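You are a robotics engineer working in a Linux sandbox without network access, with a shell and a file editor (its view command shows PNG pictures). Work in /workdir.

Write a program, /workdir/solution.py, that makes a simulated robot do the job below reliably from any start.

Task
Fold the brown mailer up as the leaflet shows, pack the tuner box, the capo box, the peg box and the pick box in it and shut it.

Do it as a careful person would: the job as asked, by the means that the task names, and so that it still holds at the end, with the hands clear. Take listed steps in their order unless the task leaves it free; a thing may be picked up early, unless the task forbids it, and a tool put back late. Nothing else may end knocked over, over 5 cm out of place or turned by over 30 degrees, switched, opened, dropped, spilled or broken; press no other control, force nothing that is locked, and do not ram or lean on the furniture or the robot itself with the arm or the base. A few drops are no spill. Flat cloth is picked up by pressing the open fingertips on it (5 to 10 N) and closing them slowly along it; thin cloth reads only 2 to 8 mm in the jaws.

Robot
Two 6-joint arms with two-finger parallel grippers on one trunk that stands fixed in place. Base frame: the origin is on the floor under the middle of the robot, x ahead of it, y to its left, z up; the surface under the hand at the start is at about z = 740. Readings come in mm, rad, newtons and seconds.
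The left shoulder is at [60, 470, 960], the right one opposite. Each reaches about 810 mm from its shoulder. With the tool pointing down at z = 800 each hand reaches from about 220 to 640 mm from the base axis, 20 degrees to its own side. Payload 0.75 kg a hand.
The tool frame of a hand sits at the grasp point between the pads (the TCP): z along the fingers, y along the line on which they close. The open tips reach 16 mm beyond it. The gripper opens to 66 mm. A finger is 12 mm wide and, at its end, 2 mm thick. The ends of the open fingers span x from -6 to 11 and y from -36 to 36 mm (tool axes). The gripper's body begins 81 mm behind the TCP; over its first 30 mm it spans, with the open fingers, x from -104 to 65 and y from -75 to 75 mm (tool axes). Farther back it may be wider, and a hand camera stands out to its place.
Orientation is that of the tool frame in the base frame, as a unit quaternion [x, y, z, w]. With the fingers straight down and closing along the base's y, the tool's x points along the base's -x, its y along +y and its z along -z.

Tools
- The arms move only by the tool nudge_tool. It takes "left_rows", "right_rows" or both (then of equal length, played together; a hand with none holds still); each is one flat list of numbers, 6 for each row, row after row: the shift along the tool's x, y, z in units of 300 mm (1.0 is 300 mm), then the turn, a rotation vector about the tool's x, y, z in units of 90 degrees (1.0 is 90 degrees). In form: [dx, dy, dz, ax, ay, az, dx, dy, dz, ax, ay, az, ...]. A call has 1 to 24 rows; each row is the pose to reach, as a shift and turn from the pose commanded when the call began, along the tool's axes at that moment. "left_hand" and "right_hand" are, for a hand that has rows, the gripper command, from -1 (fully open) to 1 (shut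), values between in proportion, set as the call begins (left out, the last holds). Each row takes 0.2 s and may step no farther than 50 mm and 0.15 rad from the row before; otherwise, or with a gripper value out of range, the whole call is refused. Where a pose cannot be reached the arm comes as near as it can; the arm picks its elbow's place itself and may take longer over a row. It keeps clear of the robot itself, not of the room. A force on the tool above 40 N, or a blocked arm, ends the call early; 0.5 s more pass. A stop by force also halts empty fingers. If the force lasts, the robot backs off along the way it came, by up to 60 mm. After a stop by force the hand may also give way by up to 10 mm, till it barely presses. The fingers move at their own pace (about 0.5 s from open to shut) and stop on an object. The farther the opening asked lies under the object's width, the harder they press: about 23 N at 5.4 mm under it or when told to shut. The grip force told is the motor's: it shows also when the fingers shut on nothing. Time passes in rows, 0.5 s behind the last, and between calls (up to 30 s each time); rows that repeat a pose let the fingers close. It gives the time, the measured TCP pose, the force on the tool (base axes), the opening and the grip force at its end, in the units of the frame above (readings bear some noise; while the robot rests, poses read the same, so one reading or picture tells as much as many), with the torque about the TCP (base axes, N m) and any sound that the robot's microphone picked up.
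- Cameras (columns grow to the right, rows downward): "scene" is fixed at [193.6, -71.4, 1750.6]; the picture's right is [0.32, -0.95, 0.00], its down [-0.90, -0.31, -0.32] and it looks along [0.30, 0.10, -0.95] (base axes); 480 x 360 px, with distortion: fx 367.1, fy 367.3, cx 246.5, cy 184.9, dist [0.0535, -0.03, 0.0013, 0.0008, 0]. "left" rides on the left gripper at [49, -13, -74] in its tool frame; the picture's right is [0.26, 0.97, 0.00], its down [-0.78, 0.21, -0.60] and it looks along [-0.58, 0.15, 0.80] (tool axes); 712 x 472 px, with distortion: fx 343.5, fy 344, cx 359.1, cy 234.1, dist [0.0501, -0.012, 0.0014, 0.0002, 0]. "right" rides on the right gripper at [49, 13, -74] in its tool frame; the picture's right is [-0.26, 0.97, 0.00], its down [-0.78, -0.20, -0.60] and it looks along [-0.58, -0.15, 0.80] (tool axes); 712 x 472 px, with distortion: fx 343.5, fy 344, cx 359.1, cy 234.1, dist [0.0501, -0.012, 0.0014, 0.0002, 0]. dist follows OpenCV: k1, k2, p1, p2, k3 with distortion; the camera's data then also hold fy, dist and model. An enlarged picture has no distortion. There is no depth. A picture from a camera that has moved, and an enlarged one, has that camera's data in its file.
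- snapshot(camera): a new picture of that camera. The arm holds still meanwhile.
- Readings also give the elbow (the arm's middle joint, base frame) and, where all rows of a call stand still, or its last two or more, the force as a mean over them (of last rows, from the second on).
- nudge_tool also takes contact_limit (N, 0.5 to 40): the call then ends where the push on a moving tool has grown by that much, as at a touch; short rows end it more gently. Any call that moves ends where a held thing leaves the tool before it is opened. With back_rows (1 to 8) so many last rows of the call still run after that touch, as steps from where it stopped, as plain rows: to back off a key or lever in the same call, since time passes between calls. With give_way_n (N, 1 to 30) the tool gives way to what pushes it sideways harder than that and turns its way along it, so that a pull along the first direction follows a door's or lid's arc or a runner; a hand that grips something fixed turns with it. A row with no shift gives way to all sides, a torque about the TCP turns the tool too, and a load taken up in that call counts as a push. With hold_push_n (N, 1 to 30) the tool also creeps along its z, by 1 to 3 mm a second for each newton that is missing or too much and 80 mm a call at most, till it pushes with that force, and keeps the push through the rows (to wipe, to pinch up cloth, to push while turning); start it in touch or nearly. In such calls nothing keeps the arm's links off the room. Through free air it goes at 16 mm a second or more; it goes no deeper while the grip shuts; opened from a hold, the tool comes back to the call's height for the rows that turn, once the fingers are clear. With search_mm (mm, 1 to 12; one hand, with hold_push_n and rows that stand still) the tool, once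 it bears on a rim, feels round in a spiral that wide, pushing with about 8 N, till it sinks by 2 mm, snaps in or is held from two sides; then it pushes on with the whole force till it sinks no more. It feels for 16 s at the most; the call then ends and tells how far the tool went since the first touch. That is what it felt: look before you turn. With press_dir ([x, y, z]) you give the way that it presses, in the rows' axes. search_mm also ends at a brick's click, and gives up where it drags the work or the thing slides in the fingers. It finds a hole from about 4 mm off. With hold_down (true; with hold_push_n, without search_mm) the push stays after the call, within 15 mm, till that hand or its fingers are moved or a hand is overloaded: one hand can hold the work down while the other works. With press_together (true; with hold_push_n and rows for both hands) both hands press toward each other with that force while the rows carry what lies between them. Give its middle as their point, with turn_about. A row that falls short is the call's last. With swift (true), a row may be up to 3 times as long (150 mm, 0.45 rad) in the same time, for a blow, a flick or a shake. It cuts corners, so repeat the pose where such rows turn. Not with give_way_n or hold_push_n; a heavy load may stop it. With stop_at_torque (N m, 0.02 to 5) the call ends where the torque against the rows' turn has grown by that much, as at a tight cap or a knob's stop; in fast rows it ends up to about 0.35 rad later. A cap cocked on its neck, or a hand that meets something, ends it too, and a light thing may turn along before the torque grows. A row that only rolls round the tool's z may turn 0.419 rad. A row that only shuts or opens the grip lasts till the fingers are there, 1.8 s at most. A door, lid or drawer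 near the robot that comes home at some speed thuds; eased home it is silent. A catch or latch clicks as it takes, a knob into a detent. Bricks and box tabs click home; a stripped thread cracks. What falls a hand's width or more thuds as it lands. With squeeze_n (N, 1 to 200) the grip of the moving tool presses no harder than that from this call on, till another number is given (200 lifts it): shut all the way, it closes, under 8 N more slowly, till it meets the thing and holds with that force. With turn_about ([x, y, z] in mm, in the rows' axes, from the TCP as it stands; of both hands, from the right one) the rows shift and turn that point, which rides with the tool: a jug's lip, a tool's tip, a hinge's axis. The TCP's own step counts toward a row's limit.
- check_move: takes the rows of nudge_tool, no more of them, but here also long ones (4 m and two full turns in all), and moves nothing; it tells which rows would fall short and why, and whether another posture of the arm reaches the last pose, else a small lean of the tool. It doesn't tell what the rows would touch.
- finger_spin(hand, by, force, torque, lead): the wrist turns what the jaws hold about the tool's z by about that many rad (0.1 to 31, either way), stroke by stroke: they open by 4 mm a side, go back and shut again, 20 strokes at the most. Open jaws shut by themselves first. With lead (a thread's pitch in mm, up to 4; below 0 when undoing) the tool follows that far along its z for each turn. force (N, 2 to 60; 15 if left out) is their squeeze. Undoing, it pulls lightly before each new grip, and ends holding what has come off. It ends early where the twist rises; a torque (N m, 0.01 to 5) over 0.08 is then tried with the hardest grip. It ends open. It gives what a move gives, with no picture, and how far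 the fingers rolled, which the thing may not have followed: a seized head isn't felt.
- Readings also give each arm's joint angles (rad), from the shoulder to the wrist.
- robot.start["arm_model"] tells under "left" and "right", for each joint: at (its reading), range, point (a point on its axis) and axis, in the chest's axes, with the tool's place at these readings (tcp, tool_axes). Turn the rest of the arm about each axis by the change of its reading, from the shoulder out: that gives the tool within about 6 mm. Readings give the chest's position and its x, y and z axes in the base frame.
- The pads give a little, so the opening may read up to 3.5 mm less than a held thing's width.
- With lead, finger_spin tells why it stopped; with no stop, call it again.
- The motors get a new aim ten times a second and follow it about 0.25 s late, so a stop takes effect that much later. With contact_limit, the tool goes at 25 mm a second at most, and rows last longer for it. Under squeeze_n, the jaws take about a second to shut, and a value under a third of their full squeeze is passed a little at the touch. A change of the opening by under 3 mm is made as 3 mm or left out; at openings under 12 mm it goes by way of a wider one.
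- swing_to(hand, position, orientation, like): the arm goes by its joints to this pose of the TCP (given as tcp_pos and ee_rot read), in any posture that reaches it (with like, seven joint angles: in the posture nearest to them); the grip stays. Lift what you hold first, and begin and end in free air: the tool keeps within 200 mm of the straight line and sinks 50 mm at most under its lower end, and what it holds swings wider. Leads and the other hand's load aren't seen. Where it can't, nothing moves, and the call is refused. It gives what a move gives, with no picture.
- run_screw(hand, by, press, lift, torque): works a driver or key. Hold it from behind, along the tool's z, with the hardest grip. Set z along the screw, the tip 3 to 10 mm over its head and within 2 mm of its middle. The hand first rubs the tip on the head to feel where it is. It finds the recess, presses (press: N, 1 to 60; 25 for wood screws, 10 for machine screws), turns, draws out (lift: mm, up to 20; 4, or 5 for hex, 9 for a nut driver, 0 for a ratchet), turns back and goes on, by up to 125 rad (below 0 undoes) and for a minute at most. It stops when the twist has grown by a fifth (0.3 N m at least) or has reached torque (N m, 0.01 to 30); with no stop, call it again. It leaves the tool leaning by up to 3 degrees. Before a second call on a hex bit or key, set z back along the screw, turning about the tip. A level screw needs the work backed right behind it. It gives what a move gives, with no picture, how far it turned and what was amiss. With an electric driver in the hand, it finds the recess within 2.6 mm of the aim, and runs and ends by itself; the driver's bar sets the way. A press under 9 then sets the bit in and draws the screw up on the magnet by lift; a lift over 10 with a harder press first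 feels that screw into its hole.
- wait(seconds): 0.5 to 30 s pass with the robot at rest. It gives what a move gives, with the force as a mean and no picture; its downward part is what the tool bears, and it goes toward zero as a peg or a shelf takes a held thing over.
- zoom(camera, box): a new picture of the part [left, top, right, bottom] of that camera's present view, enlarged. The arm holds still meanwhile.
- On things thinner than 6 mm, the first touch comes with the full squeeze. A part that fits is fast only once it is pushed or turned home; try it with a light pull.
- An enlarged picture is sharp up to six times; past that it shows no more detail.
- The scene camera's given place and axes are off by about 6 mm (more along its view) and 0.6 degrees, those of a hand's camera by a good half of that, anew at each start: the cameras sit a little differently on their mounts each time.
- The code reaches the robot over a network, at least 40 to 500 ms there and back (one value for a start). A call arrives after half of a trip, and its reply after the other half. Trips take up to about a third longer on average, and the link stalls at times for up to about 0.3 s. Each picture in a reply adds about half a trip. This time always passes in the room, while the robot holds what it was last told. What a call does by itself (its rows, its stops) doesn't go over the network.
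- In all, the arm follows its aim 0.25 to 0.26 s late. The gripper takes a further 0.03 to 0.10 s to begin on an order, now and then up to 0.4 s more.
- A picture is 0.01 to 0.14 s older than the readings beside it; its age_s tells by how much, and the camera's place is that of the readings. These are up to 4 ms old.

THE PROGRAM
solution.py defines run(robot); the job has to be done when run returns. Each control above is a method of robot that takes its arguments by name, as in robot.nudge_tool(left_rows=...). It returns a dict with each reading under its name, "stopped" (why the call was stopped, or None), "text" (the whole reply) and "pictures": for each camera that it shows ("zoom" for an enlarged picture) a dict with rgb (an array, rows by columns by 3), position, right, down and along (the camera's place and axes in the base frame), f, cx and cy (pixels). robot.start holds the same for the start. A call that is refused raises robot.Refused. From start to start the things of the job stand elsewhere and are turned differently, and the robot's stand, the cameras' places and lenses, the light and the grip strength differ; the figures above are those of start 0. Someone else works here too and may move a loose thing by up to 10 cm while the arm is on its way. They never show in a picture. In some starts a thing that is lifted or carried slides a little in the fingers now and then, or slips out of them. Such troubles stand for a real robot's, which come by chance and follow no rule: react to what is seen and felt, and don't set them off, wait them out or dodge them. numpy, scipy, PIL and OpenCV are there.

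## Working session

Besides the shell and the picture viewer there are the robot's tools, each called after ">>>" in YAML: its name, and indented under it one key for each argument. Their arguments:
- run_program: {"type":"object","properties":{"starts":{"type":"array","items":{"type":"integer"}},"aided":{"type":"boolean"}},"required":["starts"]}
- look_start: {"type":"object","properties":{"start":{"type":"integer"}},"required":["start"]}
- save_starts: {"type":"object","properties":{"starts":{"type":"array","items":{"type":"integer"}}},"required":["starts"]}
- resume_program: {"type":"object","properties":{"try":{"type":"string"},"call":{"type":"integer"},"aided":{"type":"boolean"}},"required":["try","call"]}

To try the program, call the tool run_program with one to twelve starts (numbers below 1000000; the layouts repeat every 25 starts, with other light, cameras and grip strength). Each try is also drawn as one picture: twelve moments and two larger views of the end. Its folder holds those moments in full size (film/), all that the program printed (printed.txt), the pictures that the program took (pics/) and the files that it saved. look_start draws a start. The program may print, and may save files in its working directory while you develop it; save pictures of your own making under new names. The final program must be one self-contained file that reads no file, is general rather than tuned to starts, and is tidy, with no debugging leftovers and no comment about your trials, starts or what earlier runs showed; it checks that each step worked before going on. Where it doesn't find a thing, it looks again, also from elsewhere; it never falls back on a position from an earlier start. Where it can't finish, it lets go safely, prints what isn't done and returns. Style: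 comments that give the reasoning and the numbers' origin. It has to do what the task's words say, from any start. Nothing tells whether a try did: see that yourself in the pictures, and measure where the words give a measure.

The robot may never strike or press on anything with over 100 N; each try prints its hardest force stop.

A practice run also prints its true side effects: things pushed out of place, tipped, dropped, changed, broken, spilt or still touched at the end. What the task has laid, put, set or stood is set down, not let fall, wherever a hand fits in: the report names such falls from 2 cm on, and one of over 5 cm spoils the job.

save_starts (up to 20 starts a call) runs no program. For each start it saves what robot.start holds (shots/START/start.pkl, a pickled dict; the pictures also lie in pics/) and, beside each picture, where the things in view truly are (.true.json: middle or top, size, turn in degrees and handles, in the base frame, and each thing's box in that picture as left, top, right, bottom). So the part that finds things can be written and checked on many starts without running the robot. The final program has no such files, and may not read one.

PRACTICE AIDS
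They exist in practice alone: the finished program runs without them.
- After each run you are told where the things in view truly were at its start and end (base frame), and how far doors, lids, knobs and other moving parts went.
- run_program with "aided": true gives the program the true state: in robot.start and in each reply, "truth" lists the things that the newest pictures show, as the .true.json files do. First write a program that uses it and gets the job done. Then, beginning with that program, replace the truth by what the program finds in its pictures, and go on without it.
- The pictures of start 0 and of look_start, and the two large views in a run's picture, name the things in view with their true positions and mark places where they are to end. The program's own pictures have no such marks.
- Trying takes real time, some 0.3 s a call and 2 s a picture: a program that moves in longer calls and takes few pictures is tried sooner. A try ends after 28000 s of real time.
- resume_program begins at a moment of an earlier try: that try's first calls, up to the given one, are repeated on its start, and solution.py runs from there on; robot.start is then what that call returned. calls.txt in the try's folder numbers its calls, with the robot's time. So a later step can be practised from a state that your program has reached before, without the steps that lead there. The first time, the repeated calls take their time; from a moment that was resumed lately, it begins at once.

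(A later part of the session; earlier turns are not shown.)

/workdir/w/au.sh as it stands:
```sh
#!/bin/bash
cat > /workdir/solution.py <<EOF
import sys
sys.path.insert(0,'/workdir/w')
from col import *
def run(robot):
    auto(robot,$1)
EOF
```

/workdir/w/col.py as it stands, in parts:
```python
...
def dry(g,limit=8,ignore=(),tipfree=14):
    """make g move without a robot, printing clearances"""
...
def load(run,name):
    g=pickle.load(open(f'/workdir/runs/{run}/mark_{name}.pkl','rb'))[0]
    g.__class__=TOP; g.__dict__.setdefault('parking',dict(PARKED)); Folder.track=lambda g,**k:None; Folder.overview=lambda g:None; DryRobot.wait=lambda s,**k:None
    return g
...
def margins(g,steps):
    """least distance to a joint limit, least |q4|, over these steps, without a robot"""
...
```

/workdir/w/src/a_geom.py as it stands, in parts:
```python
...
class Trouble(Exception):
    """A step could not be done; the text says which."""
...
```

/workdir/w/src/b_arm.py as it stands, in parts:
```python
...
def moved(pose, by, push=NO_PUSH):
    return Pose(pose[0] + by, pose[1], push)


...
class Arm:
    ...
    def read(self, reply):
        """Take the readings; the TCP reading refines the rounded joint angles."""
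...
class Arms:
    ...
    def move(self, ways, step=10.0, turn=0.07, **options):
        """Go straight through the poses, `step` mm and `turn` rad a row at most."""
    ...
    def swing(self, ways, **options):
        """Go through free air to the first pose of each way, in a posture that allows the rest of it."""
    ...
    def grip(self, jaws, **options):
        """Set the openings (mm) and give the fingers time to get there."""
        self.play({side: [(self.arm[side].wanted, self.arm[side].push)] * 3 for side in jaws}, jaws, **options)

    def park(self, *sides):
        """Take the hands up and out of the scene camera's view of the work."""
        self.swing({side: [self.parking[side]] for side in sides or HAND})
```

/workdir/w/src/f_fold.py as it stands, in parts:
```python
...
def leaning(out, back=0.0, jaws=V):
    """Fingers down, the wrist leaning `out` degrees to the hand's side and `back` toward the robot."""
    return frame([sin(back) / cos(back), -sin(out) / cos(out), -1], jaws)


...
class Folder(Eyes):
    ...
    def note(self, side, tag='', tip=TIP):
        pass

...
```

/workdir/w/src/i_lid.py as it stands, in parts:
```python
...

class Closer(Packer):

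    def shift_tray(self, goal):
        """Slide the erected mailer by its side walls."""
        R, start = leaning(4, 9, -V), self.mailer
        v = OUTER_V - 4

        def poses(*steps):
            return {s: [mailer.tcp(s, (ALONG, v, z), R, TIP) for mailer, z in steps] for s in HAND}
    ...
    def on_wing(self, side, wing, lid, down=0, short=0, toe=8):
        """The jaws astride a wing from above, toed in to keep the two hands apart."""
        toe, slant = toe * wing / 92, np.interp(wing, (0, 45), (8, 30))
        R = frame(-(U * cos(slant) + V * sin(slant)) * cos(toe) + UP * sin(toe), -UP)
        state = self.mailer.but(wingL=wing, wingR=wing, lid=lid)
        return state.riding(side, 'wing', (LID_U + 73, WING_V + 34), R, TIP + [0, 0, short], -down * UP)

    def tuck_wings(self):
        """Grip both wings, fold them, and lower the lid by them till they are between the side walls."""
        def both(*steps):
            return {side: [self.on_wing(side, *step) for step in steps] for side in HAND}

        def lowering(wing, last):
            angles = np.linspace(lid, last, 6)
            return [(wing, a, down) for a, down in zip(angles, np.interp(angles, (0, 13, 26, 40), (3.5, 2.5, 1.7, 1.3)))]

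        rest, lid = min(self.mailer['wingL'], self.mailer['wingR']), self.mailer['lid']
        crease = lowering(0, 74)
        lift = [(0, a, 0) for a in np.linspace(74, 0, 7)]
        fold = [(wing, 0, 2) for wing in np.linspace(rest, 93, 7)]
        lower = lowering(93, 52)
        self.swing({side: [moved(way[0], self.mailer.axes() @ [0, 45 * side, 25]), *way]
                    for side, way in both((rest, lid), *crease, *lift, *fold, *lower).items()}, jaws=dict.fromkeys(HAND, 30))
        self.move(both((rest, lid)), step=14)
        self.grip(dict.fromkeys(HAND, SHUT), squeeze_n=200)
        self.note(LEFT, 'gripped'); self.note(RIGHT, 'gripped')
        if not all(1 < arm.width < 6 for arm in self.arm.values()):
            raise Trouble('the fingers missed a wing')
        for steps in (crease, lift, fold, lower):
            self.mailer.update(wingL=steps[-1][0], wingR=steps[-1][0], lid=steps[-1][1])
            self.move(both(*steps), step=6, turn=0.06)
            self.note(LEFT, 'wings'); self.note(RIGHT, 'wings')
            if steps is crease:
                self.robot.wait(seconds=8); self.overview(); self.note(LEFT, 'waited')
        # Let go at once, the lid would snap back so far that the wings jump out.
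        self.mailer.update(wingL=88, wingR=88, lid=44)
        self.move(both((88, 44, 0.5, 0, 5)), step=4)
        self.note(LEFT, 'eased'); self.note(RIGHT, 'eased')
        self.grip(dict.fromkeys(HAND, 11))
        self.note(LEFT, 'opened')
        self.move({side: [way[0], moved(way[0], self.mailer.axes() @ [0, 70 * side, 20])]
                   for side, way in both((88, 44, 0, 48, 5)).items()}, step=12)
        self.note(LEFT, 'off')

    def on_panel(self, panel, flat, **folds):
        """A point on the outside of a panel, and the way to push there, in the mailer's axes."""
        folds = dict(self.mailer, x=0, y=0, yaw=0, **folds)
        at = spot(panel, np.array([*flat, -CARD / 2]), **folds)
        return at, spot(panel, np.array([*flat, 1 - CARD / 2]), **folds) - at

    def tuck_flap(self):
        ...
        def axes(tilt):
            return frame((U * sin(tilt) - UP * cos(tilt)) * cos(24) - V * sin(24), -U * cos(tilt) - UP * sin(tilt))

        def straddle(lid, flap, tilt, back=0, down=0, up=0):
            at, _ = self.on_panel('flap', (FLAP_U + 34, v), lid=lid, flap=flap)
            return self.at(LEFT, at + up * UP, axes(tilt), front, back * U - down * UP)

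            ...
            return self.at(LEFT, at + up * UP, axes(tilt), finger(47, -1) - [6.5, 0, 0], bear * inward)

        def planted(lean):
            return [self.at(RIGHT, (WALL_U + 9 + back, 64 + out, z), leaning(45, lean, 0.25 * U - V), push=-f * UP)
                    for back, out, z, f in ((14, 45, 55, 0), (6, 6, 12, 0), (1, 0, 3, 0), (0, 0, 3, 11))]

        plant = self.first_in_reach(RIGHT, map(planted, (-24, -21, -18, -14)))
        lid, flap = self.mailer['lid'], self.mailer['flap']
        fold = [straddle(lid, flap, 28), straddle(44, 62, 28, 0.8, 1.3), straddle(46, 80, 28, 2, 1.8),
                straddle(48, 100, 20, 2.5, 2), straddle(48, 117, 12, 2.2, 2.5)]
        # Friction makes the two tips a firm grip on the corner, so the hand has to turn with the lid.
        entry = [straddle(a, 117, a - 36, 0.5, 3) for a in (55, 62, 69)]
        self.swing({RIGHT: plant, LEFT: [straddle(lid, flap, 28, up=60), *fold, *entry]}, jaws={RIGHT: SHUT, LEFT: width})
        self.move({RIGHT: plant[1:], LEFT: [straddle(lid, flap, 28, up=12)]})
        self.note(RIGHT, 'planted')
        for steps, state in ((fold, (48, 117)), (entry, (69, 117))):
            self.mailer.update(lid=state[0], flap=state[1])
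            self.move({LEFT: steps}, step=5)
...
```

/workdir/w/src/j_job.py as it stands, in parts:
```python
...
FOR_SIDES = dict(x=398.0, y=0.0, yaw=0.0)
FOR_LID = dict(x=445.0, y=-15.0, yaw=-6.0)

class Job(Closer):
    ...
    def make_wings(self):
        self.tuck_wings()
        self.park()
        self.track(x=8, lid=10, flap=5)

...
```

View /workdir/runs/078_start7/film.png

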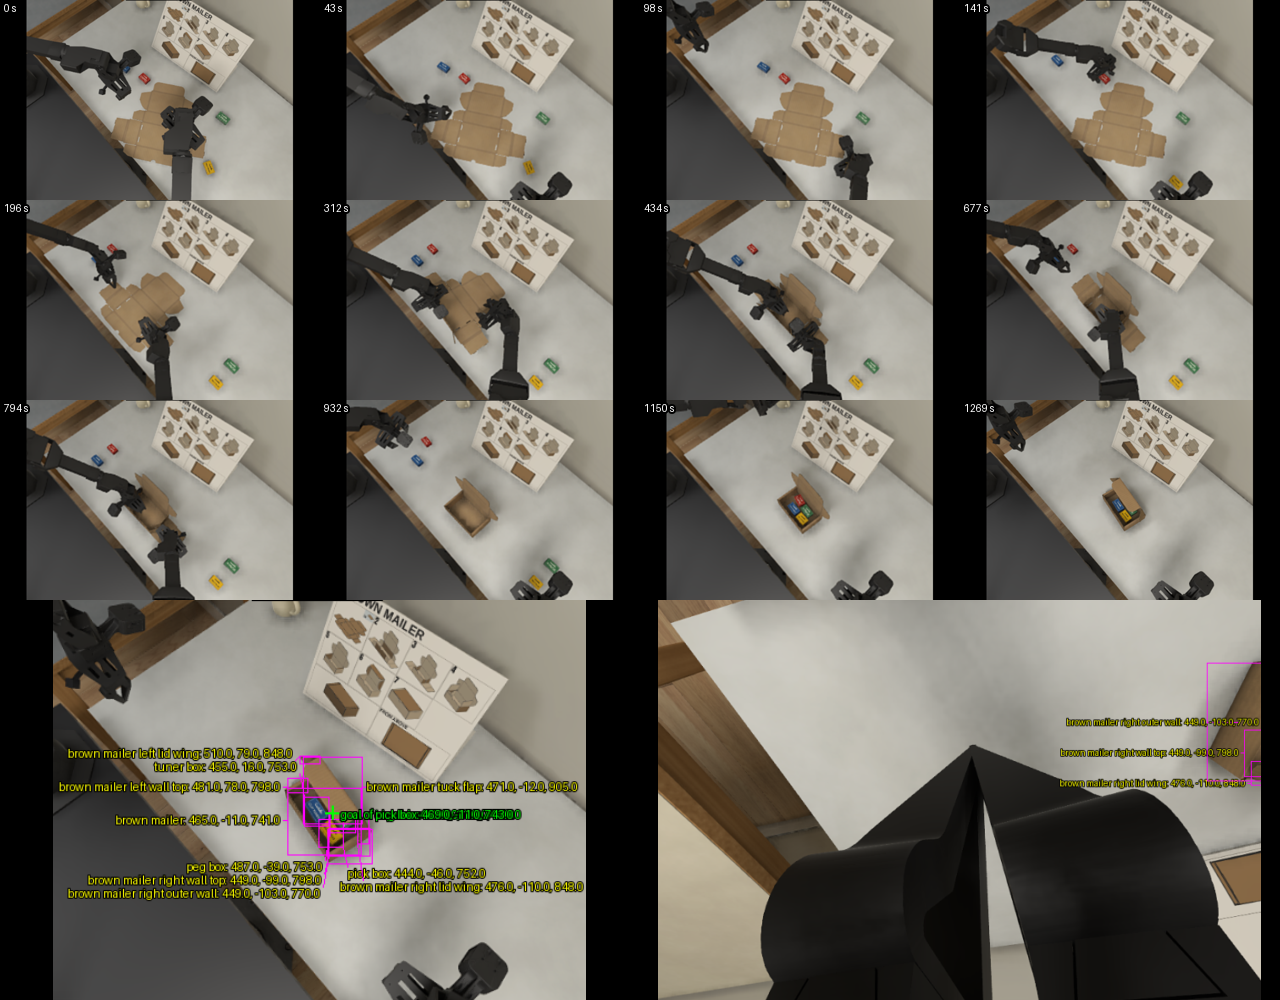

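```bash
cd /workdir/w; python - <<'E'
p='src/i_lid.py'; s=open(p).read()
a=s.index("    def tuck_wings(self):"); b=s.index("    def on_panel(")
new='''    def tuck_wings(self):
        """Grip both wings, fold them, and lower the lid by them till they are between the side walls."""
        def both(*steps):
            return {side: [self.on_wing(side, *step) for step in steps] for side in HAND}

        def let_go(side):
            self.grip({side: 11})
            self.note(side, 'opened')
            out = self.on_wing(side, 88, 52, 0, 48, 5)
            self.move({side: [out, moved(out, self.mailer.axes() @ [0, 70 * side, 20])]}, step=12)
            self.note(side, 'off')

        def pressing(lid, bear=0, up=0):
            at, _ = self.on_panel('lid', (LID_U + 84, 30), lid=lid)
            return self.at(LEFT, at + (2 + up) * UP, leaning(32, 5, U), push=-bear * UP)

        rest, lid = min(self.mailer['wingL'], self.mailer['wingR']), self.mailer['lid']
        fold = [(wing, lid, 2) for wing in np.linspace(rest, 93, 7)]
        lower = [(93, a, np.interp(a, (0, 13, 26, 40), (3.5, 2.5, 1.7, 1.3))) for a in np.linspace(lid, 52, 6)]
        self.swing({side: [moved(way[0], self.mailer.axes() @ [0, 45 * side, 25]), *way]
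                    for side, way in both((rest, lid), *fold, *lower).items()}, jaws=dict.fromkeys(HAND, 30))
        self.move(both((rest, lid)), step=14)
        self.grip(dict.fromkeys(HAND, SHUT), squeeze_n=200)
        self.note(LEFT, 'gripped'); self.note(RIGHT, 'gripped')
        if not all(1 < arm.width < 6 for arm in self.arm.values()):
            raise Trouble('the fingers missed a wing')
        for steps in (fold, lower):
            self.mailer.update(wingL=93, wingR=93, lid=steps[-1][1])
            self.move(both(*steps), step=6, turn=0.06)
            self.note(LEFT, 'wings'); self.note(RIGHT, 'wings')
        # Let go from here, the lid would spring back so far that the wings jump out. So
        # the right hand keeps it down while the left one moves on top and creases it farther.
        self.move({LEFT: [self.on_wing(LEFT, 89, 52)], RIGHT: [self.on_wing(RIGHT, 91, 52, 2.5)]})
        let_go(LEFT)
        self.swing({LEFT: [pressing(52, up=50), pressing(DEEP[0])]}, jaws={LEFT: SHUT})
        self.move({LEFT: [pressing(52, up=10), pressing(52, 3)]}, step=8)
        self.note(LEFT, 'on lid'); self.note(RIGHT, 'holds')
        self.move({RIGHT: [self.on_wing(RIGHT, 89, 52)]})
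        let_go(RIGHT)
        self.mailer.update(wingL=88, wingR=88, lid=DEEP[0])
        self.move({LEFT: [pressing(a, 4) for a in np.linspace(52, DEEP[0], 4)]}, step=5)
        self.note(LEFT, 'pressed')
        self.park(RIGHT)
        self.robot.wait(seconds=4)
        self.mailer['lid'] = 48
        self.move({LEFT: [pressing(a) for a in (DEEP[0], 56, 46)] + [pressing(46, up=40)]}, step=4)
        self.note(LEFT, 'off')

'''
s=s[:a]+new+s[b:]
s=s.replace("class Closer(Packer):","DEEP=[68]\nclass Closer(Packer):")
open(p,'w').write(s)
E
cat > t1.py <<'E'
from col import *
g=dry(load('078_start7','make_flap'),limit=10); g.shut_width=2
g.make_wings()
for run in ('077_start1','077_start3','077_start5','077_start7'):
    for dx,dy,yaw in ((0,0,-6),(-12,10,-2),(12,-10,-10)):
        g=load(run,'make_flap'); g.mailer.update(x=445+dx,y=-15+dy,yaw=yaw)
        print(run,dx,dy,yaw,margins(g,['make_wings']))
E
python t1.py
```

```text
tuck_wings:76 n=16    
tuck_wings:78 n=4    
tuck_wings:79 n=3 Rf+/wingR:1@0 Rf-/wingR:1@0 Lf-/wingL:1@0 Lf+/wingL:1@0   
tuck_wings:85 n=31 Lf-/wingL:-5@28 Rf+/wingR:-5@28 Lf-/flap:1@30 Rf+/flap:1@30 Rf-/wingR:3@30 Lf+/wingL:3@30   
tuck_wings:85 n=16 Lf-/flap:-13@10 Rf+/flap:-13@10 Lf-/lid:-7@6 Rf+/lid:-7@6 Rmotor/deck:-5@15 Rf+/wingR:-1@15   
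tuck_wings:89 n=1 Rmotor/deck:-6@0 Lf-/wingL:-5@0 Rf+/wingR:-3@0 Rf+/flap:1@0 Lf-/flap:2@0 Rf-/wingR:4@0   
let_go:63 n=3 Rmotor/deck:-6@0 Rf+/wingR:-3@0 Lf-/wingL:-0@0 Rf+/flap:1@0 Lf-/flap:2@0 Rf-/wingR:4@0   
let_go:66 n=12 Rmotor/deck:-6@0 Lmotor/deck:-5@2 Rf+/wingR:-3@0 Rf+/flap:1@0 Rf-/wingR:4@0 Rf-/outerR:5@0   
tuck_wings:91 n=20 Rmotor/deck:-6@0 Rf+/wingR:-3@0 Rf+/flap:1@0 Rf-/wingR:4@0 Rf-/outerR:5@0 Rf+/topR:5@0  q4=0.05 
tuck_wings:92 n=8 Rmotor/deck:-6@0 Rf+/wingR:-3@0 Lf-/lid:-1@7 Lf-/flap:0@7 Rf+/flap:1@0 Rf-/wingR:4@0   
tuck_wings:94 n=1 Rmotor/deck:-7@0 Rf+/wingR:-5@0 Lf-/lid:-1@0 Lf-/flap:0@0 Rf+/flap:2@0 Rf-/wingR:6@0   
let_go:63 n=3 Rmotor/deck:-7@0 Lf-/lid:-1@0 Rf+/wingR:-0@0 Lf-/flap:0@0 Rf+/flap:2@0 Rf-/outerR:6@0   
let_go:66 n=12 Rmotor/deck:-7@4 Lf-/lid:-1@0 Lf-/flap:0@0 Rf+/flap:5@0 Lf+/lid:7@0 Rf+/topR:9@0   
tuck_wings:97 n=7 Lf-/lid:3@6 Lf-/flap:5@6 Rmotor/deck:9@0   
tuck_wings:99 n=21 Lf-/lid:3@0 Lf-/flap:5@0   
tuck_wings:102 n=21 Lf-/flap:-10@0 Lf+/lid:-9@0 Lf-/lid:-7@6 Lf+/flap:1@0 Lf+/wingL:1@0 Lf-/wingL:7@2   
make_wings:81 n=32   q4=0.04 
077_start1 0 0 -6 make_wings:L0.12(q5)w0.51 R0.22(q5)w0.46
077_start1 -12 10 -2 make_wings:L0.13(q5)w0.47 R0.19(q5)w0.46
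077_start1 12 -10 -10 make_wings: FAIL the left hand cannot work at [539. 124. 912.]
077_start3 0 0 -6 make_wings:L0.11(q5)w0.54 R0.25(q5)w0.52
077_start3 -12 10 -2 make_wings:L0.13(q5)w0.53 R0.21(q5)w0.53
077_start3 12 -10 -10 make_wings: FAIL the left hand cannot work at [541. 123. 912.]
077_start5 0 0 -6 make_wings:L0.12(q5)w0.55 R0.31(q5)w0.47
077_start5 -12 10 -2 make_wings:L0.14(q5)w0.51 R0.28(q5)w0.48
077_start5 12 -10 -10 make_wings: FAIL the left hand cannot work at [539. 124. 912.]
077_start7 0 0 -6 make_wings:L0.14(q5)w0.59 R0.24(q5)w0.46
077_start7 -12 10 -2 make_wings:L0.16(q5)w0.56 R0.21(q5)w0.47
077_start7 12 -10 -10 make_wings: FAIL the left hand cannot work at [540. 124. 912.]
```

```bash
cd /workdir/w; sed -i 's/FOR_LID = dict(x=445.0, y=-15.0, yaw=-6.0)/FOR_LID = dict(x=446.0, y=-15.0, yaw=-5.0)/' src/j_job.py; ./au.sh "'078_*','make_flap'"; cat lg.sh
```

```text
#!/bin/bash
# lg.sh run [grep pattern] [width]
grep -v '^\.\.\.' /workdir/runs/$1/printed.txt | sed -E 's/wing[LR]=-?[0-2] //g; s/  +/ /g; s/\[ /[/g; s/\. / /g; s/\.\]/]/g; s/ sq [0-9.]+//' | grep -E "${2:-.}" | grep -v '^ *$' | cut -c1-${3:-165}
```

>>> resume_program:
  try: "078_start7"
  call: 452
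  aided: true

```text
start 7: the program ran to its end; ended at 1221 s after 16 calls; force stops 0; side effects: starter box lid is still touched; picture: runs/079_start7/film.png
truly, at the start (base frame, mm): brown mailer middle [355.0, -96.0, 741.0], turned -55.0 degrees; tuner box middle [465.0, 288.0, 750.0], turned -78.0 degrees; brown mailer inside top [359.0, -93.0, 743.0], turned -55.0 degrees; capo box middle [502.0, 169.0, 749.0], turned -88.0 degrees; peg box middle [635.0, -235.0, 750.0], turned -85.0 degrees; pick box middle [425.0, -340.0, 749.0], turned -114.0 degrees; brown mailer left back ear middle [358.0, 46.0, 741.0], turned to 0.0 degrees (shut 90.0, open 0.0); brown mailer right outer wall middle [425.0, -195.0, 741.0], turned to -0.0 degrees (shut 90.0, open 0.0); brown mailer right front ear middle [353.0, -237.0, 741.0], turned to -0.0 degrees (shut 90.0, open 0.0); brown mailer right wall top middle [444.0, -222.0, 741.0], turned to 0.0 degrees (shut 90.0, open 0.0); brown mailer left wall top middle [267.0, 30.0, 741.0], turned to 0.0 degrees (shut 90.0, open 0.0); brown mailer left inner wall middle [249.0, 56.0, 741.0], turned to 0.0 degrees (shut 90.0, open 0.0); brown mailer left lid wing middle [433.0, 85.0, 741.0], turned to 0.0 degrees (shut 90.0, open 0.0); brown mailer left outer wall middle [285.0, 4.0, 741.0], turned to -0.0 degrees (shut 90.0, open 0.0); brown mailer front wall middle [287.0, -144.0, 741.0], turned to 0.0 degrees (shut 90.0, open 0.0); brown mailer right inner wall middle [462.0, -247.0, 741.0], turned to 0.0 degrees (shut 90.0, open 0.0)
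truly, at the end (base frame, mm): brown mailer middle [436.0, -7.0, 741.0], turned -87.0 degrees; tuner box middle [417.0, 17.0, 753.0], turned -88.0 degrees; brown mailer inside top [440.0, -7.0, 743.0], turned -87.0 degrees; capo box middle [465.0, 35.0, 752.0], turned -94.0 degrees; peg box middle [462.0, -31.0, 753.0], turned -88.0 degrees; pick box middle [421.0, -47.0, 752.0], turned -84.0 degrees; brown mailer lid middle [449.0, -7.0, 833.0], turned to 49.2 degrees (shut 90.0, open 0.0); brown mailer left lid wing middle [431.0, 75.0, 817.0], turned to 87.7 degrees (shut 90.0, open 0.0); brown mailer tuck flap middle [383.0, -10.0, 865.0], turned to 43.8 degrees (shut 90.0, open 0.0); brown mailer right lid wing middle [439.0, -90.0, 817.0], turned to 87.7 degrees (shut 90.0, open 0.0); brown mailer right front ear middle [409.0, -99.0, 769.0], turned to 89.5 degrees (shut 90.0, open 0.0); brown mailer left wall top middle [432.0, 83.0, 799.0], turned to 80.2 degrees (shut 90.0, open 0.0); brown mailer right wall top middle [441.0, -97.0, 799.0], turned to 81.2 degrees (shut 90.0, open 0.0); brown mailer right inner wall middle [440.0, -94.0, 772.0], turned to 98.0 degrees (shut 90.0, open 0.0); brown mailer right outer wall middle [441.0, -101.0, 770.0], turned to 89.6 degrees (shut 90.0, open 0.0); brown mailer left inner wall middle [432.0, 79.0, 772.0], turned to 98.9 degrees (shut 90.0, open 0.0)
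truly, parts that move: brown mailer left back ear turns from 90 (shut) to 0 (open) degrees: 0 at the start, 0 to 0 on the way, 0 at the end; brown mailer right outer wall turns from 90 (shut) to 0 (open) degrees: -0 at the start, -0 to 89.6 on the way, 89.6 at the end; brown mailer right front ear turns from 90 (shut) to 0 (open) degrees: -0 at the start, -0 to 89.5 on the way, 89.5 at the end; brown mailer right wall top turns from 90 (shut) to 0 (open) degrees: 0 at the start, 0 to 81.2 on the way, 81.2 at the end; brown mailer left wall top turns from 90 (shut) to 0 (open) degrees: 0 at the start, 0 to 80.4 on the way, 80.2 at the end; brown mailer left inner wall turns from 90 (shut) to 0 (open) degrees: 0 at the start, 0 to 100.1 on the way, 98.9 at the end; brown mailer left lid wing turns from 90 (shut) to 0 (open) degrees: 0 at the start, -0.6 to 90.1 on the way, 87.7 at the end; brown mailer left outer wall turns from 90 (shut) to 0 (open) degrees: -0 at the start, -0 to 89.6 on the way, 89.6 at the end
    ~~~~~~~~~~~~~~~^^
  File "/workdir/w/src/j_job.py", line 80, in make_wings
    self.tuck_wings()
    ~~~~~~~~~~~~~~~^^
  File "/workdir/w/src/i_lid.py", line 95, in tuck_wings
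    let_go(RIGHT)
    ~~~~~~^^^^^^^
  File "/workdir/w/src/i_lid.py", line 66, in let_go
    self.move({side: [out, moved(out, self.mailer.axes() @ [0, 70 * side, 20])]}, step=12)
    ~~~~~~~~~^^^^^^^^^^^^^^^^^^^^^^^^^^^^^^^^^^^^^^^^^^^^^^^^^^^^^^^^^^^^^^^^^^^^^^^^^^^^^
  File "/workdir/w/src/b_arm.py", line 290, in move
    self.play({side: path[1:] for side, path in paths.items()}, **options)
    ~~~~~~~~~^^^^^^^^^^^^^^^^^^^^^^^^^^^^^^^^^^^^^^^^^^^^^^^^^^^^^^^^^^^^^
  File "/workdir/w/src/b_arm.py", line 276, in play
    raise Trouble('the move was stopped: ' + stopped)
a_geom.Trouble: the move was stopped: a row fell short



                                                                                                                                                                                                                                                                                                                                                                                                                                                                                                                                                                                                                                                                                                                                                                                                                                                                                                                                                                                                                                                                                                                                                                                                                                                                                                                                                                                                                                                                                                                                                            
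FAILED make_wings: the move was stopped: a row fell short
back=89 bEL=90 bER=90 flap=44 front=90 fEL=90 fER=90 inL=99 inR=98 lid=49 outL=90 outR=90 topL=80 topR=81 wingL=88 wingR=88
```

```bash
cd /workdir; w/lg.sh 079_start7 . 230 | head -30; tail -5 runs/079_start7/calls.txt | cut -c1-300
```

```text
resuming 078_start7 make_flap
455 gripped l tip [56.3 114.7 133.9] lag [0.2 1.4 -2.6] F [6 -3 2] w 1.8 bER=90 flap=49 inL=99 outL=90 outR=90 topL=80 topR=81 @443,-8,-5
455 gripped r tip [56.5 -116.1 135.4] lag [0 -0 -4.1] F [0 -0 2] w 1.8 bER=90 flap=49 inL=99 outL=90 outR=90 topL=80 topR=81 @443,-8,-5
457 wings l tip [23.9 80.5 134 ] lag [-1.3 -0.2 -2.7] F [3 -4 6] w 2.8 flap=49 inL=99 inR=98 lid=1 outL=90 outR=90 topL=80 topR=81 wingL=90 wingR=90 @444,-9,-5
457 wings r tip [22.5 -80.8 134.2] lag [0 0.5 -2.9] F [0 1 5] w 2.8 flap=49 inL=99 inR=98 lid=1 outL=90 outR=90 topL=80 topR=81 wingL=90 wingR=90 @444,-9,-5
458 wings l tip [-22.3 79.1 78.5] lag [0.7 1.3 -0.6] F [-1 -2 1] w 2.8 bER=90 fER=90 inL=99 inR=98 outL=90 outR=90 topL=80 topR=81 wingL=90 wingR=89 @446,-9,-5
458 wings r tip [-22.9 -81.5 76.8] lag [1.3 1.2 1 ] F [-1 2 1] w 2.6 bER=90 fER=90 inL=99 inR=98 outL=90 outR=90 topL=80 topR=81 wingL=90 wingR=89 @446,-9,-5
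460 opened l tip [-22.9 80.1 75.6] lag [1.3 2.6 2.2] F [1 -3 -4] w 10.9 bER=90 fER=90 inL=99 inR=98 outL=90 outR=90 topL=80 topR=81 wingL=88 wingR=89 @441,-9,-1
461 off l tip [-68.6 156.5 104.2] lag [-0.2 1.6 1.2] F [2 -3 -2] w 10.9 bER=90 flap=44 front=90 fER=90 inR=98 lid=52 outR=90 topR=81 wingL=88 wingR=91 @431,-1,4
463 on lid l tip [-9.2 34.4 106 ] lag [1.3 -4.4 8.3] F [1 -1 -1] w 0.0 bER=90 flap=44 fER=90 inR=98 lid=52 outR=90 topL=80 topR=81 wingL=88 wingR=91 @432,-2,3
463 holds r tip [-27.1 -79.1 76.1] lag [5.5 -2.4 1.8] F [-1 2 2] w 1.8 bER=90 flap=44 fER=90 inR=98 lid=52 outR=90 topL=80 topR=81 wingL=88 wingR=91 @432,-2,3
465 opened r tip [-22.7 -84.4 76.7] lag [1.1 1.7 1.1] F [-0 -1 -2] w 10.8 bER=90 flap=44 fER=90 inR=98 lid=50 outR=90 topL=80 topR=81 wingL=88 wingR=88 @436,-7,3
 !! call 466 right hand out of reach, approached as far as the arm can: row 5 (row 5: the arm would meet the robot's body; short by 5.0 mm and 0.0 rad) | the right wrist leant on something, up to 5 N
 !! call 467 the right wrist leant on something, up to 4 N
Traceback (most recent call last):
 File "/workdir/w/dv.py", line 129, in drive
 t=g.robot.t; getattr(g,name)(); mark(g,name); log.append(f'{name}@{g.robot.n}')
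 ~~~~~~~~~~~~~~~^^
 File "/workdir/w/src/j_job.py", line 80, in make_wings
 self.tuck_wings()
 ~~~~~~~~~~~~~~~^^
 File "/workdir/w/src/i_lid.py", line 95, in tuck_wings
 let_go(RIGHT)
 ~~~~~~^^^^^^^
 File "/workdir/w/src/i_lid.py", line 66, in let_go
 self.move({side: [out, moved(out, self.mailer.axes() @ [0, 70 * side, 20])]}, step=12)
 ~~~~~~~~~^^^^^^^^^^^^^^^^^^^^^^^^^^^^^^^^^^^^^^^^^^^^^^^^^^^^^^^^^^^^^^^^^^^^^^^^^^^^^
 File "/workdir/w/src/b_arm.py", line 290, in move
 self.play({side: path[1:] for side, path in paths.items()}, **options)
 ~~~~~~~~~^^^^^^^^^^^^^^^^^^^^^^^^^^^^^^^^^^^^^^^^^^^^^^^^^^^^^^^^^^^^^
464 1216.1 s nudge_tool
465 1218.0 s nudge_tool
466 1219.6 s nudge_tool
467 1220.4 s swing_to
468 1221.3 s swing_to
```

View /workdir/runs/079_start7/film.png

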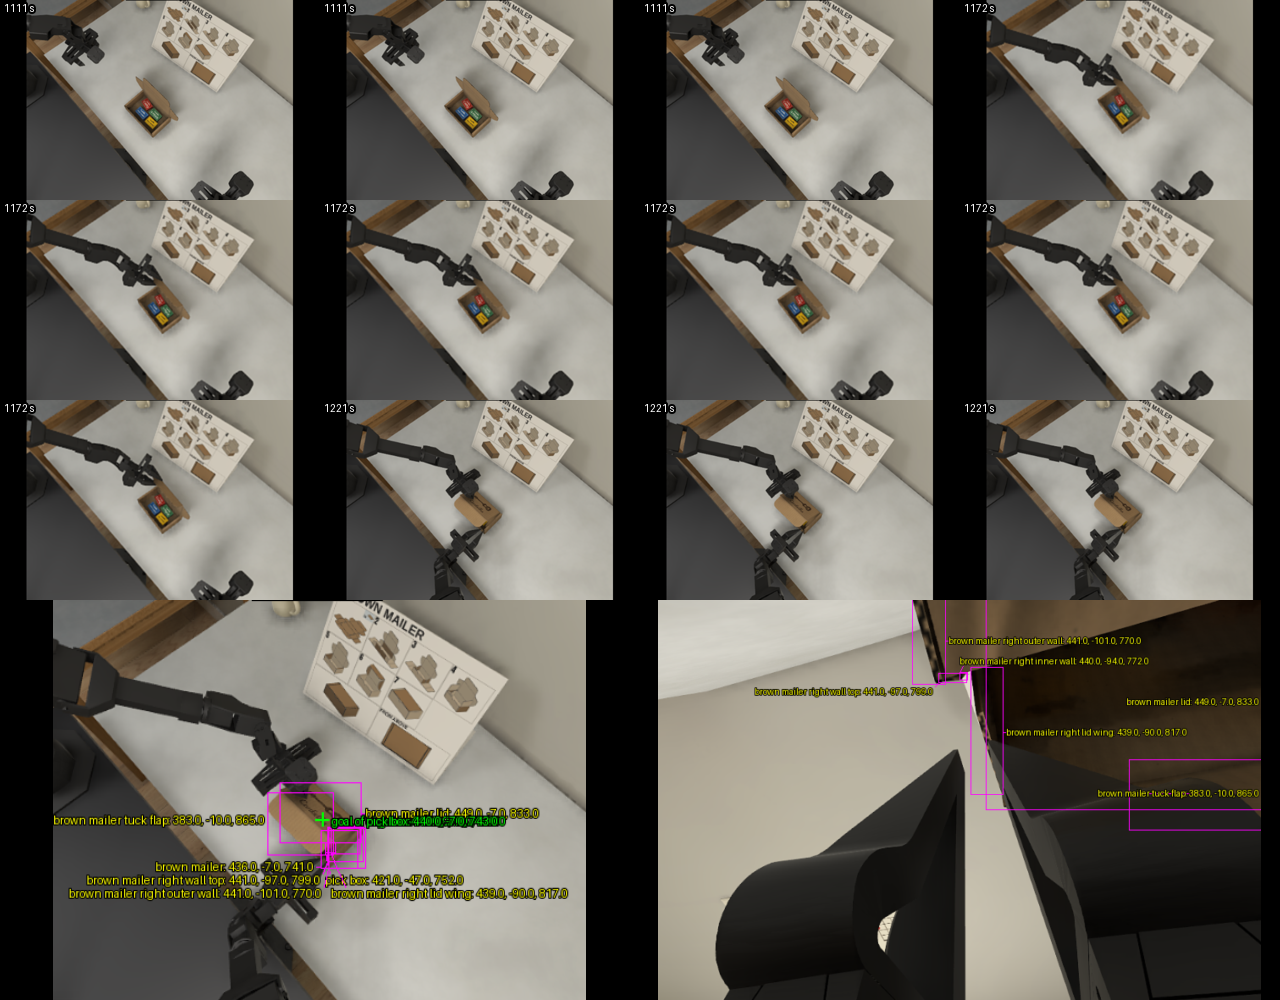

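```bash
cd /workdir/w; python - <<'E'
p='src/i_lid.py'; s=open(p).read()
a=s.index("        def let_go(side):"); b=s.index("        def pressing(lid, bear=0, up=0):")
s=s[:a]+'''        def back_off(side, toe):
            out = moved(self.on_wing(side, 88, 52, 0, 31, toe), 4 * UP)
            self.move({side: [out, moved(out, self.mailer.axes() @ [0, 70 * side, 20])]}, step=12)
            self.note(side, 'off')

'''+s[b:]
s=s.replace('''        self.move({LEFT: [self.on_wing(LEFT, 89, 52)], RIGHT: [self.on_wing(RIGHT, 91, 52, 2.5)]})
        let_go(LEFT)
''','''        self.move({LEFT: [self.on_wing(LEFT, 89, 52, toe=12)], RIGHT: [self.on_wing(RIGHT, 91, 52, 2.5, toe=0)]}, turn=0.04, jaws={LEFT: 11})
        self.note(LEFT, 'opened')
        back_off(LEFT, 12)
''').replace('''        self.move({RIGHT: [self.on_wing(RIGHT, 89, 52)]})
        let_go(RIGHT)
''','''        self.move({RIGHT: [self.on_wing(RIGHT, 88, 52, toe=0)] * 3}, jaws={RIGHT: 11})
        back_off(RIGHT, 0)
''')
open(p,'w').write(s)
E
sed -i 's/FOR_LID = dict(x=446.0, y=-15.0, yaw=-5.0)/FOR_LID = dict(x=453.0, y=-18.0, yaw=-4.0)/' src/j_job.py
cat > t1.py <<'E'
from col import *
for run in ('077_start1','077_start3','077_start5','077_start7'):
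    for dx,dy,yaw in ((0,0,-4),(-6,6,-1),(6,-6,-7),(6,6,-1)):
        g=load(run,'make_flap'); g.mailer.update(x=453+dx,y=-18+dy,yaw=yaw)
        a=margins(g,['make_wings']); g.mailer.update(lid=46,flap=47)
        print(run,dx,dy,yaw,a,margins(g,['shut']))
E
python t1.py; ./au.sh "'077_*','pack'"
```

```text
077_start1 0 0 -4 make_wings:L0.07(q5)w0.53 R0.27(q5)w0.47 shut:R0.10(q1)w1.16 L0.22(q1)w0.39
077_start1 -6 6 -1 make_wings:L0.09(q5)w0.50 R0.24(q5)w0.48 shut:R0.06(q1)w1.21 L0.12(q5)w0.41
077_start1 6 -6 -7 make_wings:L0.05(q5)w0.50 R0.30(q5)w0.46 shut:R0.14(q1)w1.11 L0.16(q1)w0.38
077_start1 6 6 -1 make_wings:L0.09(q5)w0.52 R0.25(q5)w0.49 shut:R0.05(q1)w1.19 L0.18(q5)w0.42
077_start3 0 0 -4 make_wings:L0.06(q5)w0.57 R0.30(q5)w0.54 shut:R0.10(q1)w1.19 L0.19(q1)w0.42
077_start3 -6 6 -1 make_wings:L0.08(q5)w0.56 R0.27(q5)w0.55 shut:R0.05(q1)w1.24 L0.12(q5)w0.44
077_start3 6 -6 -7 make_wings: FAIL the left hand cannot work at [535. 129. 912.] shut:R0.13(q1)w1.14 L0.14(q1)w0.41
077_start3 6 6 -1 make_wings:L0.09(q5)w0.58 R0.28(q5)w0.56 shut:R0.04(q1)w1.22 L0.18(q5)w0.45
077_start5 0 0 -4 make_wings:L0.08(q5)w0.57 R0.37(q1)w0.48 shut:R0.10(q1)w1.16 L0.20(q1)w0.43
077_start5 -6 6 -1 make_wings:L0.09(q5)w0.54 R0.34(q5)w0.49 shut:R0.06(q1)w1.22 L0.13(q5)w0.45
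077_start5 6 -6 -7 make_wings:L0.06(q5)w0.53 R0.35(q1)w0.48 shut:R0.14(q1)w1.11 L0.14(q1)w0.42
077_start5 6 6 -1 make_wings:L0.10(q5)w0.56 R0.35(q5)w0.51 shut:R0.05(q1)w1.19 L0.19(q5)w0.46
077_start7 0 0 -4 make_wings:L0.09(q5)w0.61 R0.29(q5)w0.47 shut:R0.11(q1)w1.15 L0.21(q1)w0.47
077_start7 -6 6 -1 make_wings:L0.11(q5)w0.58 R0.27(q5)w0.48 shut:R0.06(q1)w1.20 L0.14(q5)w0.48
077_start7 6 -6 -7 make_wings:L0.08(q5)w0.57 R0.32(q5)w0.46 shut:R0.14(q1)w1.09 L0.15(q1)w0.45
077_start7 6 6 -1 make_wings:L0.11(q5)w0.60 R0.27(q5)w0.50 shut:R0.06(q1)w1.17 L0.19(q5)w0.49
```

>>> resume_program:
  try: "077_start7"
  call: 429
  aided: true

```text
start 7: the program ran to its end; ended at 1277 s after 53 calls; force stops 0; side effects: none; picture: runs/080_start7/film.png
truly, at the start (base frame, mm): brown mailer middle [355.0, -96.0, 741.0], turned -55.0 degrees; tuner box middle [465.0, 288.0, 750.0], turned -78.0 degrees; brown mailer inside top [359.0, -93.0, 743.0], turned -55.0 degrees; capo box middle [502.0, 169.0, 749.0], turned -88.0 degrees; peg box middle [635.0, -235.0, 750.0], turned -85.0 degrees; pick box middle [425.0, -340.0, 749.0], turned -114.0 degrees; brown mailer left back ear middle [358.0, 46.0, 741.0], turned to 0.0 degrees (shut 90.0, open 0.0); brown mailer right outer wall middle [425.0, -195.0, 741.0], turned to -0.0 degrees (shut 90.0, open 0.0); brown mailer right front ear middle [353.0, -237.0, 741.0], turned to -0.0 degrees (shut 90.0, open 0.0); brown mailer right wall top middle [444.0, -222.0, 741.0], turned to 0.0 degrees (shut 90.0, open 0.0); brown mailer left wall top middle [267.0, 30.0, 741.0], turned to 0.0 degrees (shut 90.0, open 0.0); brown mailer left inner wall middle [249.0, 56.0, 741.0], turned to 0.0 degrees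 (shut 90.0, open 0.0); brown mailer left lid wing middle [433.0, 85.0, 741.0], turned to 0.0 degrees (shut 90.0, open 0.0); brown mailer left outer wall middle [285.0, 4.0, 741.0], turned to -0.0 degrees (shut 90.0, open 0.0); brown mailer front wall middle [287.0, -144.0, 741.0], turned to 0.0 degrees (shut 90.0, open 0.0); brown mailer right inner wall middle [462.0, -247.0, 741.0], turned to 0.0 degrees (shut 90.0, open 0.0)
truly, at the end (base frame, mm): brown mailer middle [433.0, -21.0, 741.0], turned -97.0 degrees; tuner box middle [420.0, 6.0, 753.0], turned -99.0 degrees; brown mailer inside top [437.0, -22.0, 743.0], turned -97.0 degrees; capo box middle [470.0, 16.0, 752.0], turned -108.0 degrees; peg box middle [455.0, -47.0, 753.0], turned -98.0 degrees; pick box middle [411.0, -58.0, 752.0], turned -93.0 degrees; brown mailer right wall top middle [422.0, -111.0, 799.0], turned to 81.4 degrees (shut 90.0, open 0.0); brown mailer right lid wing middle [419.0, -103.0, 791.0], turned to 88.5 degrees (shut 90.0, open 0.0); brown mailer right front ear middle [391.0, -107.0, 769.0], turned to 89.5 degrees (shut 90.0, open 0.0); brown mailer right outer wall middle [422.0, -114.0, 770.0], turned to 89.6 degrees (shut 90.0, open 0.0); brown mailer right inner wall middle [422.0, -107.0, 772.0], turned to 97.8 degrees (shut 90.0, open 0.0); brown mailer right back ear middle [452.0, -115.0, 768.0], turned to 89.5 degrees (shut 90.0, open 0.0); brown mailer left wall top middle [444.0, 68.0, 799.0], turned to 80.1 degrees (shut 90.0, open 0.0); brown mailer left lid wing middle [439.0, 61.0, 791.0], turned to 88.5 degrees (shut 90.0, open 0.0); brown mailer tuck flap middle [361.0, -12.0, 811.0], turned to 40.5 degrees (shut 90.0, open 0.0); brown mailer left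 outer wall middle [445.0, 71.0, 770.0], turned to 89.6 degrees (shut 90.0, open 0.0)
truly, parts that move: brown mailer left back ear turns from 90 (shut) to 0 (open) degrees: 0 at the start, 0 to 89.5 on the way, 89.5 at the end; brown mailer right outer wall turns from 90 (shut) to 0 (open) degrees: -0 at the start, -0 to 89.6 on the way, 89.6 at the end; brown mailer right front ear turns from 90 (shut) to 0 (open) degrees: -0 at the start, -0 to 89.5 on the way, 89.5 at the end; brown mailer right wall top turns from 90 (shut) to 0 (open) degrees: 0 at the start, 0 to 81.4 on the way, 81.4 at the end; brown mailer left wall top turns from 90 (shut) to 0 (open) degrees: 0 at the start, 0 to 80.4 on the way, 80.1 at the end; brown mailer left inner wall turns from 90 (shut) to 0 (open) degrees: 0 at the start, 0 to 100.2 on the way, 99.1 at the end; brown mailer left lid wing turns from 90 (shut) to 0 (open) degrees: 0 at the start, -0.6 to 89.3 on the way, 88.5 at the end; brown mailer left outer wall turns from 90 (shut) to 0 (open) degrees: -0 at the start, -0 to 89.6 on the way, 89.6 at the end
utR=90 topR=81 wingR=89 @432,-20,-7
478 down l tip [-19.8 -52.7  62.2] lag [ 5.2 -1.3  3.5] F [-4.  4.  8.] w 45.0 sq 1.5 back=91 bER=90 flap=38 front=90 fER=90 inR=98 lid=86 outR=90 topR=81 wingR=89 @432,-21,-7
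479 off l tip [-33.8 -59.3 126.7] lag [-0.8 -0.6  1.6] F [ 1. -1. -2.] w 44.5 sq 0.1 back=91 bER=90 flap=40 front=90 fER=90 inR=98 lid=76 outR=90 topR=81 wingR=88 @433,-21,-7
482 TRACK x=443.9 y=-17.0 yaw=-3.4 front=88 back=89 frontearR=90 backearR=90 frontearL=90 backearL=90 outerL=90 topL=83 innerL=97 outerR=90 topR=83 innerR=97 flap=89 lid=90 wingL=88 wingR=88 agree 266 0.07 | TRUE bER=90 flap=40 fER=90 inR=98 outL=90 outR=90 topL=80 topR=81 wingL=88 wingR=88 @433,-21,-7
== mark shut call 482
## shut 34s bER=90 flap=40 fER=90 inR=98 outL=90 outR=90 topL=80 topR=81 wingL=88 wingR=88 @433,-21,-7



                                                                                                                                                                                                                                                                                                                                                                                                                                                                                                                                                                                                                                                                                                                                                                                                                                                                                                                                                                                                                                                                                                                                                                                                                                                                                                                                                                                                                                                                                                                                                            
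place_for_lid@440 make_flap@452 make_wings@471 shut@482
back=91 bEL=90 bER=90 flap=40 front=90 fEL=90 fER=90 inL=99 inR=98 lid=76 outL=90 outR=90 topL=80 topR=81 wingL=88 wingR=88
```

```bash
cd /workdir; w/lg.sh 080_start7 . 230 | sed -E 's/(bE|fE|in|out|top)[LR]=[0-9]+ //g' | tail -32
```

```text
452 TRACK x=453.6 y=-17.5 yaw=-3.9 front=88 back=89 frontearR=90 backearR=90 frontearL=90 backearL=90 outerL=90 innerL=97 outerR=90 innerR=97 flap=51 lid=1 agree 306 0.65 | TRUE flap=48 outL=90
== mark make_flap call 452
## make_flap 34s flap=48 @453,-12,-3
455 gripped l tip [55.6 115.3 132.7] lag [0.3 0.8 -1.4] F [-2 1 0] w 1.8 flap=48 @453,-12,-3
455 gripped r tip [56.1 -115.9 136.4] lag [-0.2 -0.2 -5.1] F [-1 -1 3] w 1.8 flap=48 @453,-12,-3
457 wings l tip [22.9 81.4 132.9] lag [-0.9 -1.1 -1.9] F [-3 4 2] w 2.8 flap=48 lid=2 wingL=89 wingR=90 @453,-12,-2 z742 tilt1
457 wings r tip [22.3 -80.2 135.1] lag [-0.3 -0.1 -4 ] F [1 1 5] w 2.8 flap=48 lid=2 wingL=89 wingR=90 @453,-12,-2 z742 tilt1
458 wings l tip [-21.6 79.9 77.5] lag [0 0.4 0.3] F [-0 1 3] w 2.8 flap=48 wingL=89 wingR=90 @457,-12,-2
458 wings r tip [-23 -81.4 77.5] lag [1.4 1.1 0.4] F [-1 -1 3] w 2.6 flap=48 wingL=89 wingR=90 @457,-12,-2
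459 opened l tip [-22 82.2 75.2] lag [0.4 0.4 2.6] F [0 -2 -3] w 10.8 flap=45 wingL=88 wingR=90 @457,-12,-2
460 off l tip [-50.4 160.9 106.4] lag [-1.1 -0.9 0.4] F [0 1 2] w 10.8 flap=45 front=90 lid=52 wingL=88 wingR=90 @456,-12,-3
462 on lid l tip [-4.2 36.4 111 ] lag [-3.7 -6.4 3.3] F [3 1 2] w 0.0 flap=45 lid=52 wingL=88 wingR=90 @457,-12,-3
462 holds r tip [-24.5 -81.2 76.9] lag [2.8 -0.3 0.9] F [1 3 1] w 1.8 flap=45 lid=52 wingL=88 wingR=90 @457,-12,-3
464 off r tip [-52.5 -155.3 107 ] lag [0.3 1.5 -0.3] F [0 -0 -1] w 10.8 flap=45 front=90 lid=52 wingL=88 wingR=88 @456,-12,-3
465 pressed l tip [-18.5 36.4 88.2] lag [-1.7 -6.4 6.3] F [-3 4 1] w 0.0 flap=45 front=90 lid=70 wingL=88 wingR=88 @454,-12,-2
468 off l tip [-1.5 29.5 157.1] lag [-0.3 0.5 3.7] F [5 -4 -1] w 0.0 back=91 flap=45 front=90 lid=61 wingL=88 wingR=88 @454,-12,-2
471 TRACK x=451.0 y=-17.7 yaw=-3.1 front=88 back=89 frontearR=90 backearR=90 frontearL=90 backearL=90 outerL=90 innerL=97 outerR=90 innerR=97 flap=50 lid=63 wingL=88 wingR=88 agree 208 0.43 | TRUE flap=45 fE
== mark make_wings call 471
## make_wings 63s flap=45 wingL=88 wingR=88 @454,-12,-2
474 planted r tip [67.5 -67.7 3.7] lag [-3 3.7 -0.7] F [1 3 19] w 0.0 back=91 flap=45 front=90 lid=59 wingR=88 @452,-11,-3
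475 flap l tip [-18.4 -42.5 96.8] lag [-13.6 -11.5 1.7] F [-9 10 1] w 38.0 back=91 flap=52 front=90 lid=63 wingR=88 @451,-11,-3
475 stop r tip [67.4 -67.7 3.7] lag [-2.9 3.7 -0.7] F [3 4 18] w 0.0 back=91 flap=52 front=90 lid=63 wingR=88 @451,-11,-3
476 flap l tip [-31.6 -47.3 64.2] lag [-8.9 -6.7 -0.1] F [4 -4 5] w 37.6 back=91 flap=45 front=90 lid=86 wingR=89 @448,-14,-3
476 stop r tip [67.4 -67.8 3.7] lag [-2.9 3.8 -0.7] F [2 4 18] w 0.0 back=91 flap=45 front=90 lid=86 wingR=89 @448,-14,-3
477 in l tip [-18.1 -53.1 73.4] lag [7.3 -0.9 8.2] F [-4 5 1] w 44.5 back=91 flap=42 front=90 lid=82 wingR=89 @432,-20,-7
478 down l tip [-19.8 -52.7 62.2] lag [5.2 -1.3 3.5] F [-4 4 8] w 45.0 back=91 flap=38 front=90 lid=86 wingR=89 @432,-21,-7
479 off l tip [-33.8 -59.3 126.7] lag [-0.8 -0.6 1.6] F [1 -1 -2] w 44.5 back=91 flap=40 front=90 lid=76 wingR=88 @433,-21,-7
482 TRACK x=443.9 y=-17.0 yaw=-3.4 front=88 back=89 frontearR=90 backearR=90 frontearL=90 backearL=90 outerL=90 innerL=97 outerR=90 innerR=97 flap=89 lid=90 wingL=88 wingR=88 agree 266 0.07 | TRUE flap=40 fE
== mark shut call 482
## shut 34s flap=40 wingL=88 wingR=88 @433,-21,-7
place_for_lid@440 make_flap@452 make_wings@471 shut@482
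back=91 flap=40 front=90 lid=76 wingL=88 wingR=88
```

```bash
cd /workdir/w; python - <<'E'
p='src/i_lid.py'; s=open(p).read()
s=s.replace("DEEP=[68]","DEEP=[56]").replace("for a in (DEEP[0], 56, 46)] + [pressing(46, up=40)]","for a in (DEEP[0], 48, 38)] + [pressing(38, up=40)]")
s=s.replace('''        fold = [straddle(lid, flap, 28), straddle(44, 62, 28, 0.8, 1.3), straddle(46, 80, 28, 2, 1.8),
                straddle(48, 100, 20, 2.5, 2), straddle(48, 117, 12, 2.2, 2.5)]''','''        fold = [straddle(lid, flap, 28)] + [straddle(max(lid, least), *rest) for least, *rest in (
            (44, 62, 28, 0.8, 1.3), (46, 80, 28, 2, 1.8), (48, 100, 20, 2.5, 2), (48, 117, 12, 2.2, 2.5))]''')
open(p,'w').write(s)
E
./au.sh "'080_*','make_flap'"
cat > l2.sh <<'E'
#!/bin/bash
/workdir/w/lg.sh $1 "${2:-.}" 400 | sed -E 's/(bE|fE|in|out|top|frontear|backear|outer|inner)[LR]=[0-9]+ //g' | grep -v '^== ' | cut -c1-${3:-170}
E
chmod +x l2.sh
```

```text
(no output)
```

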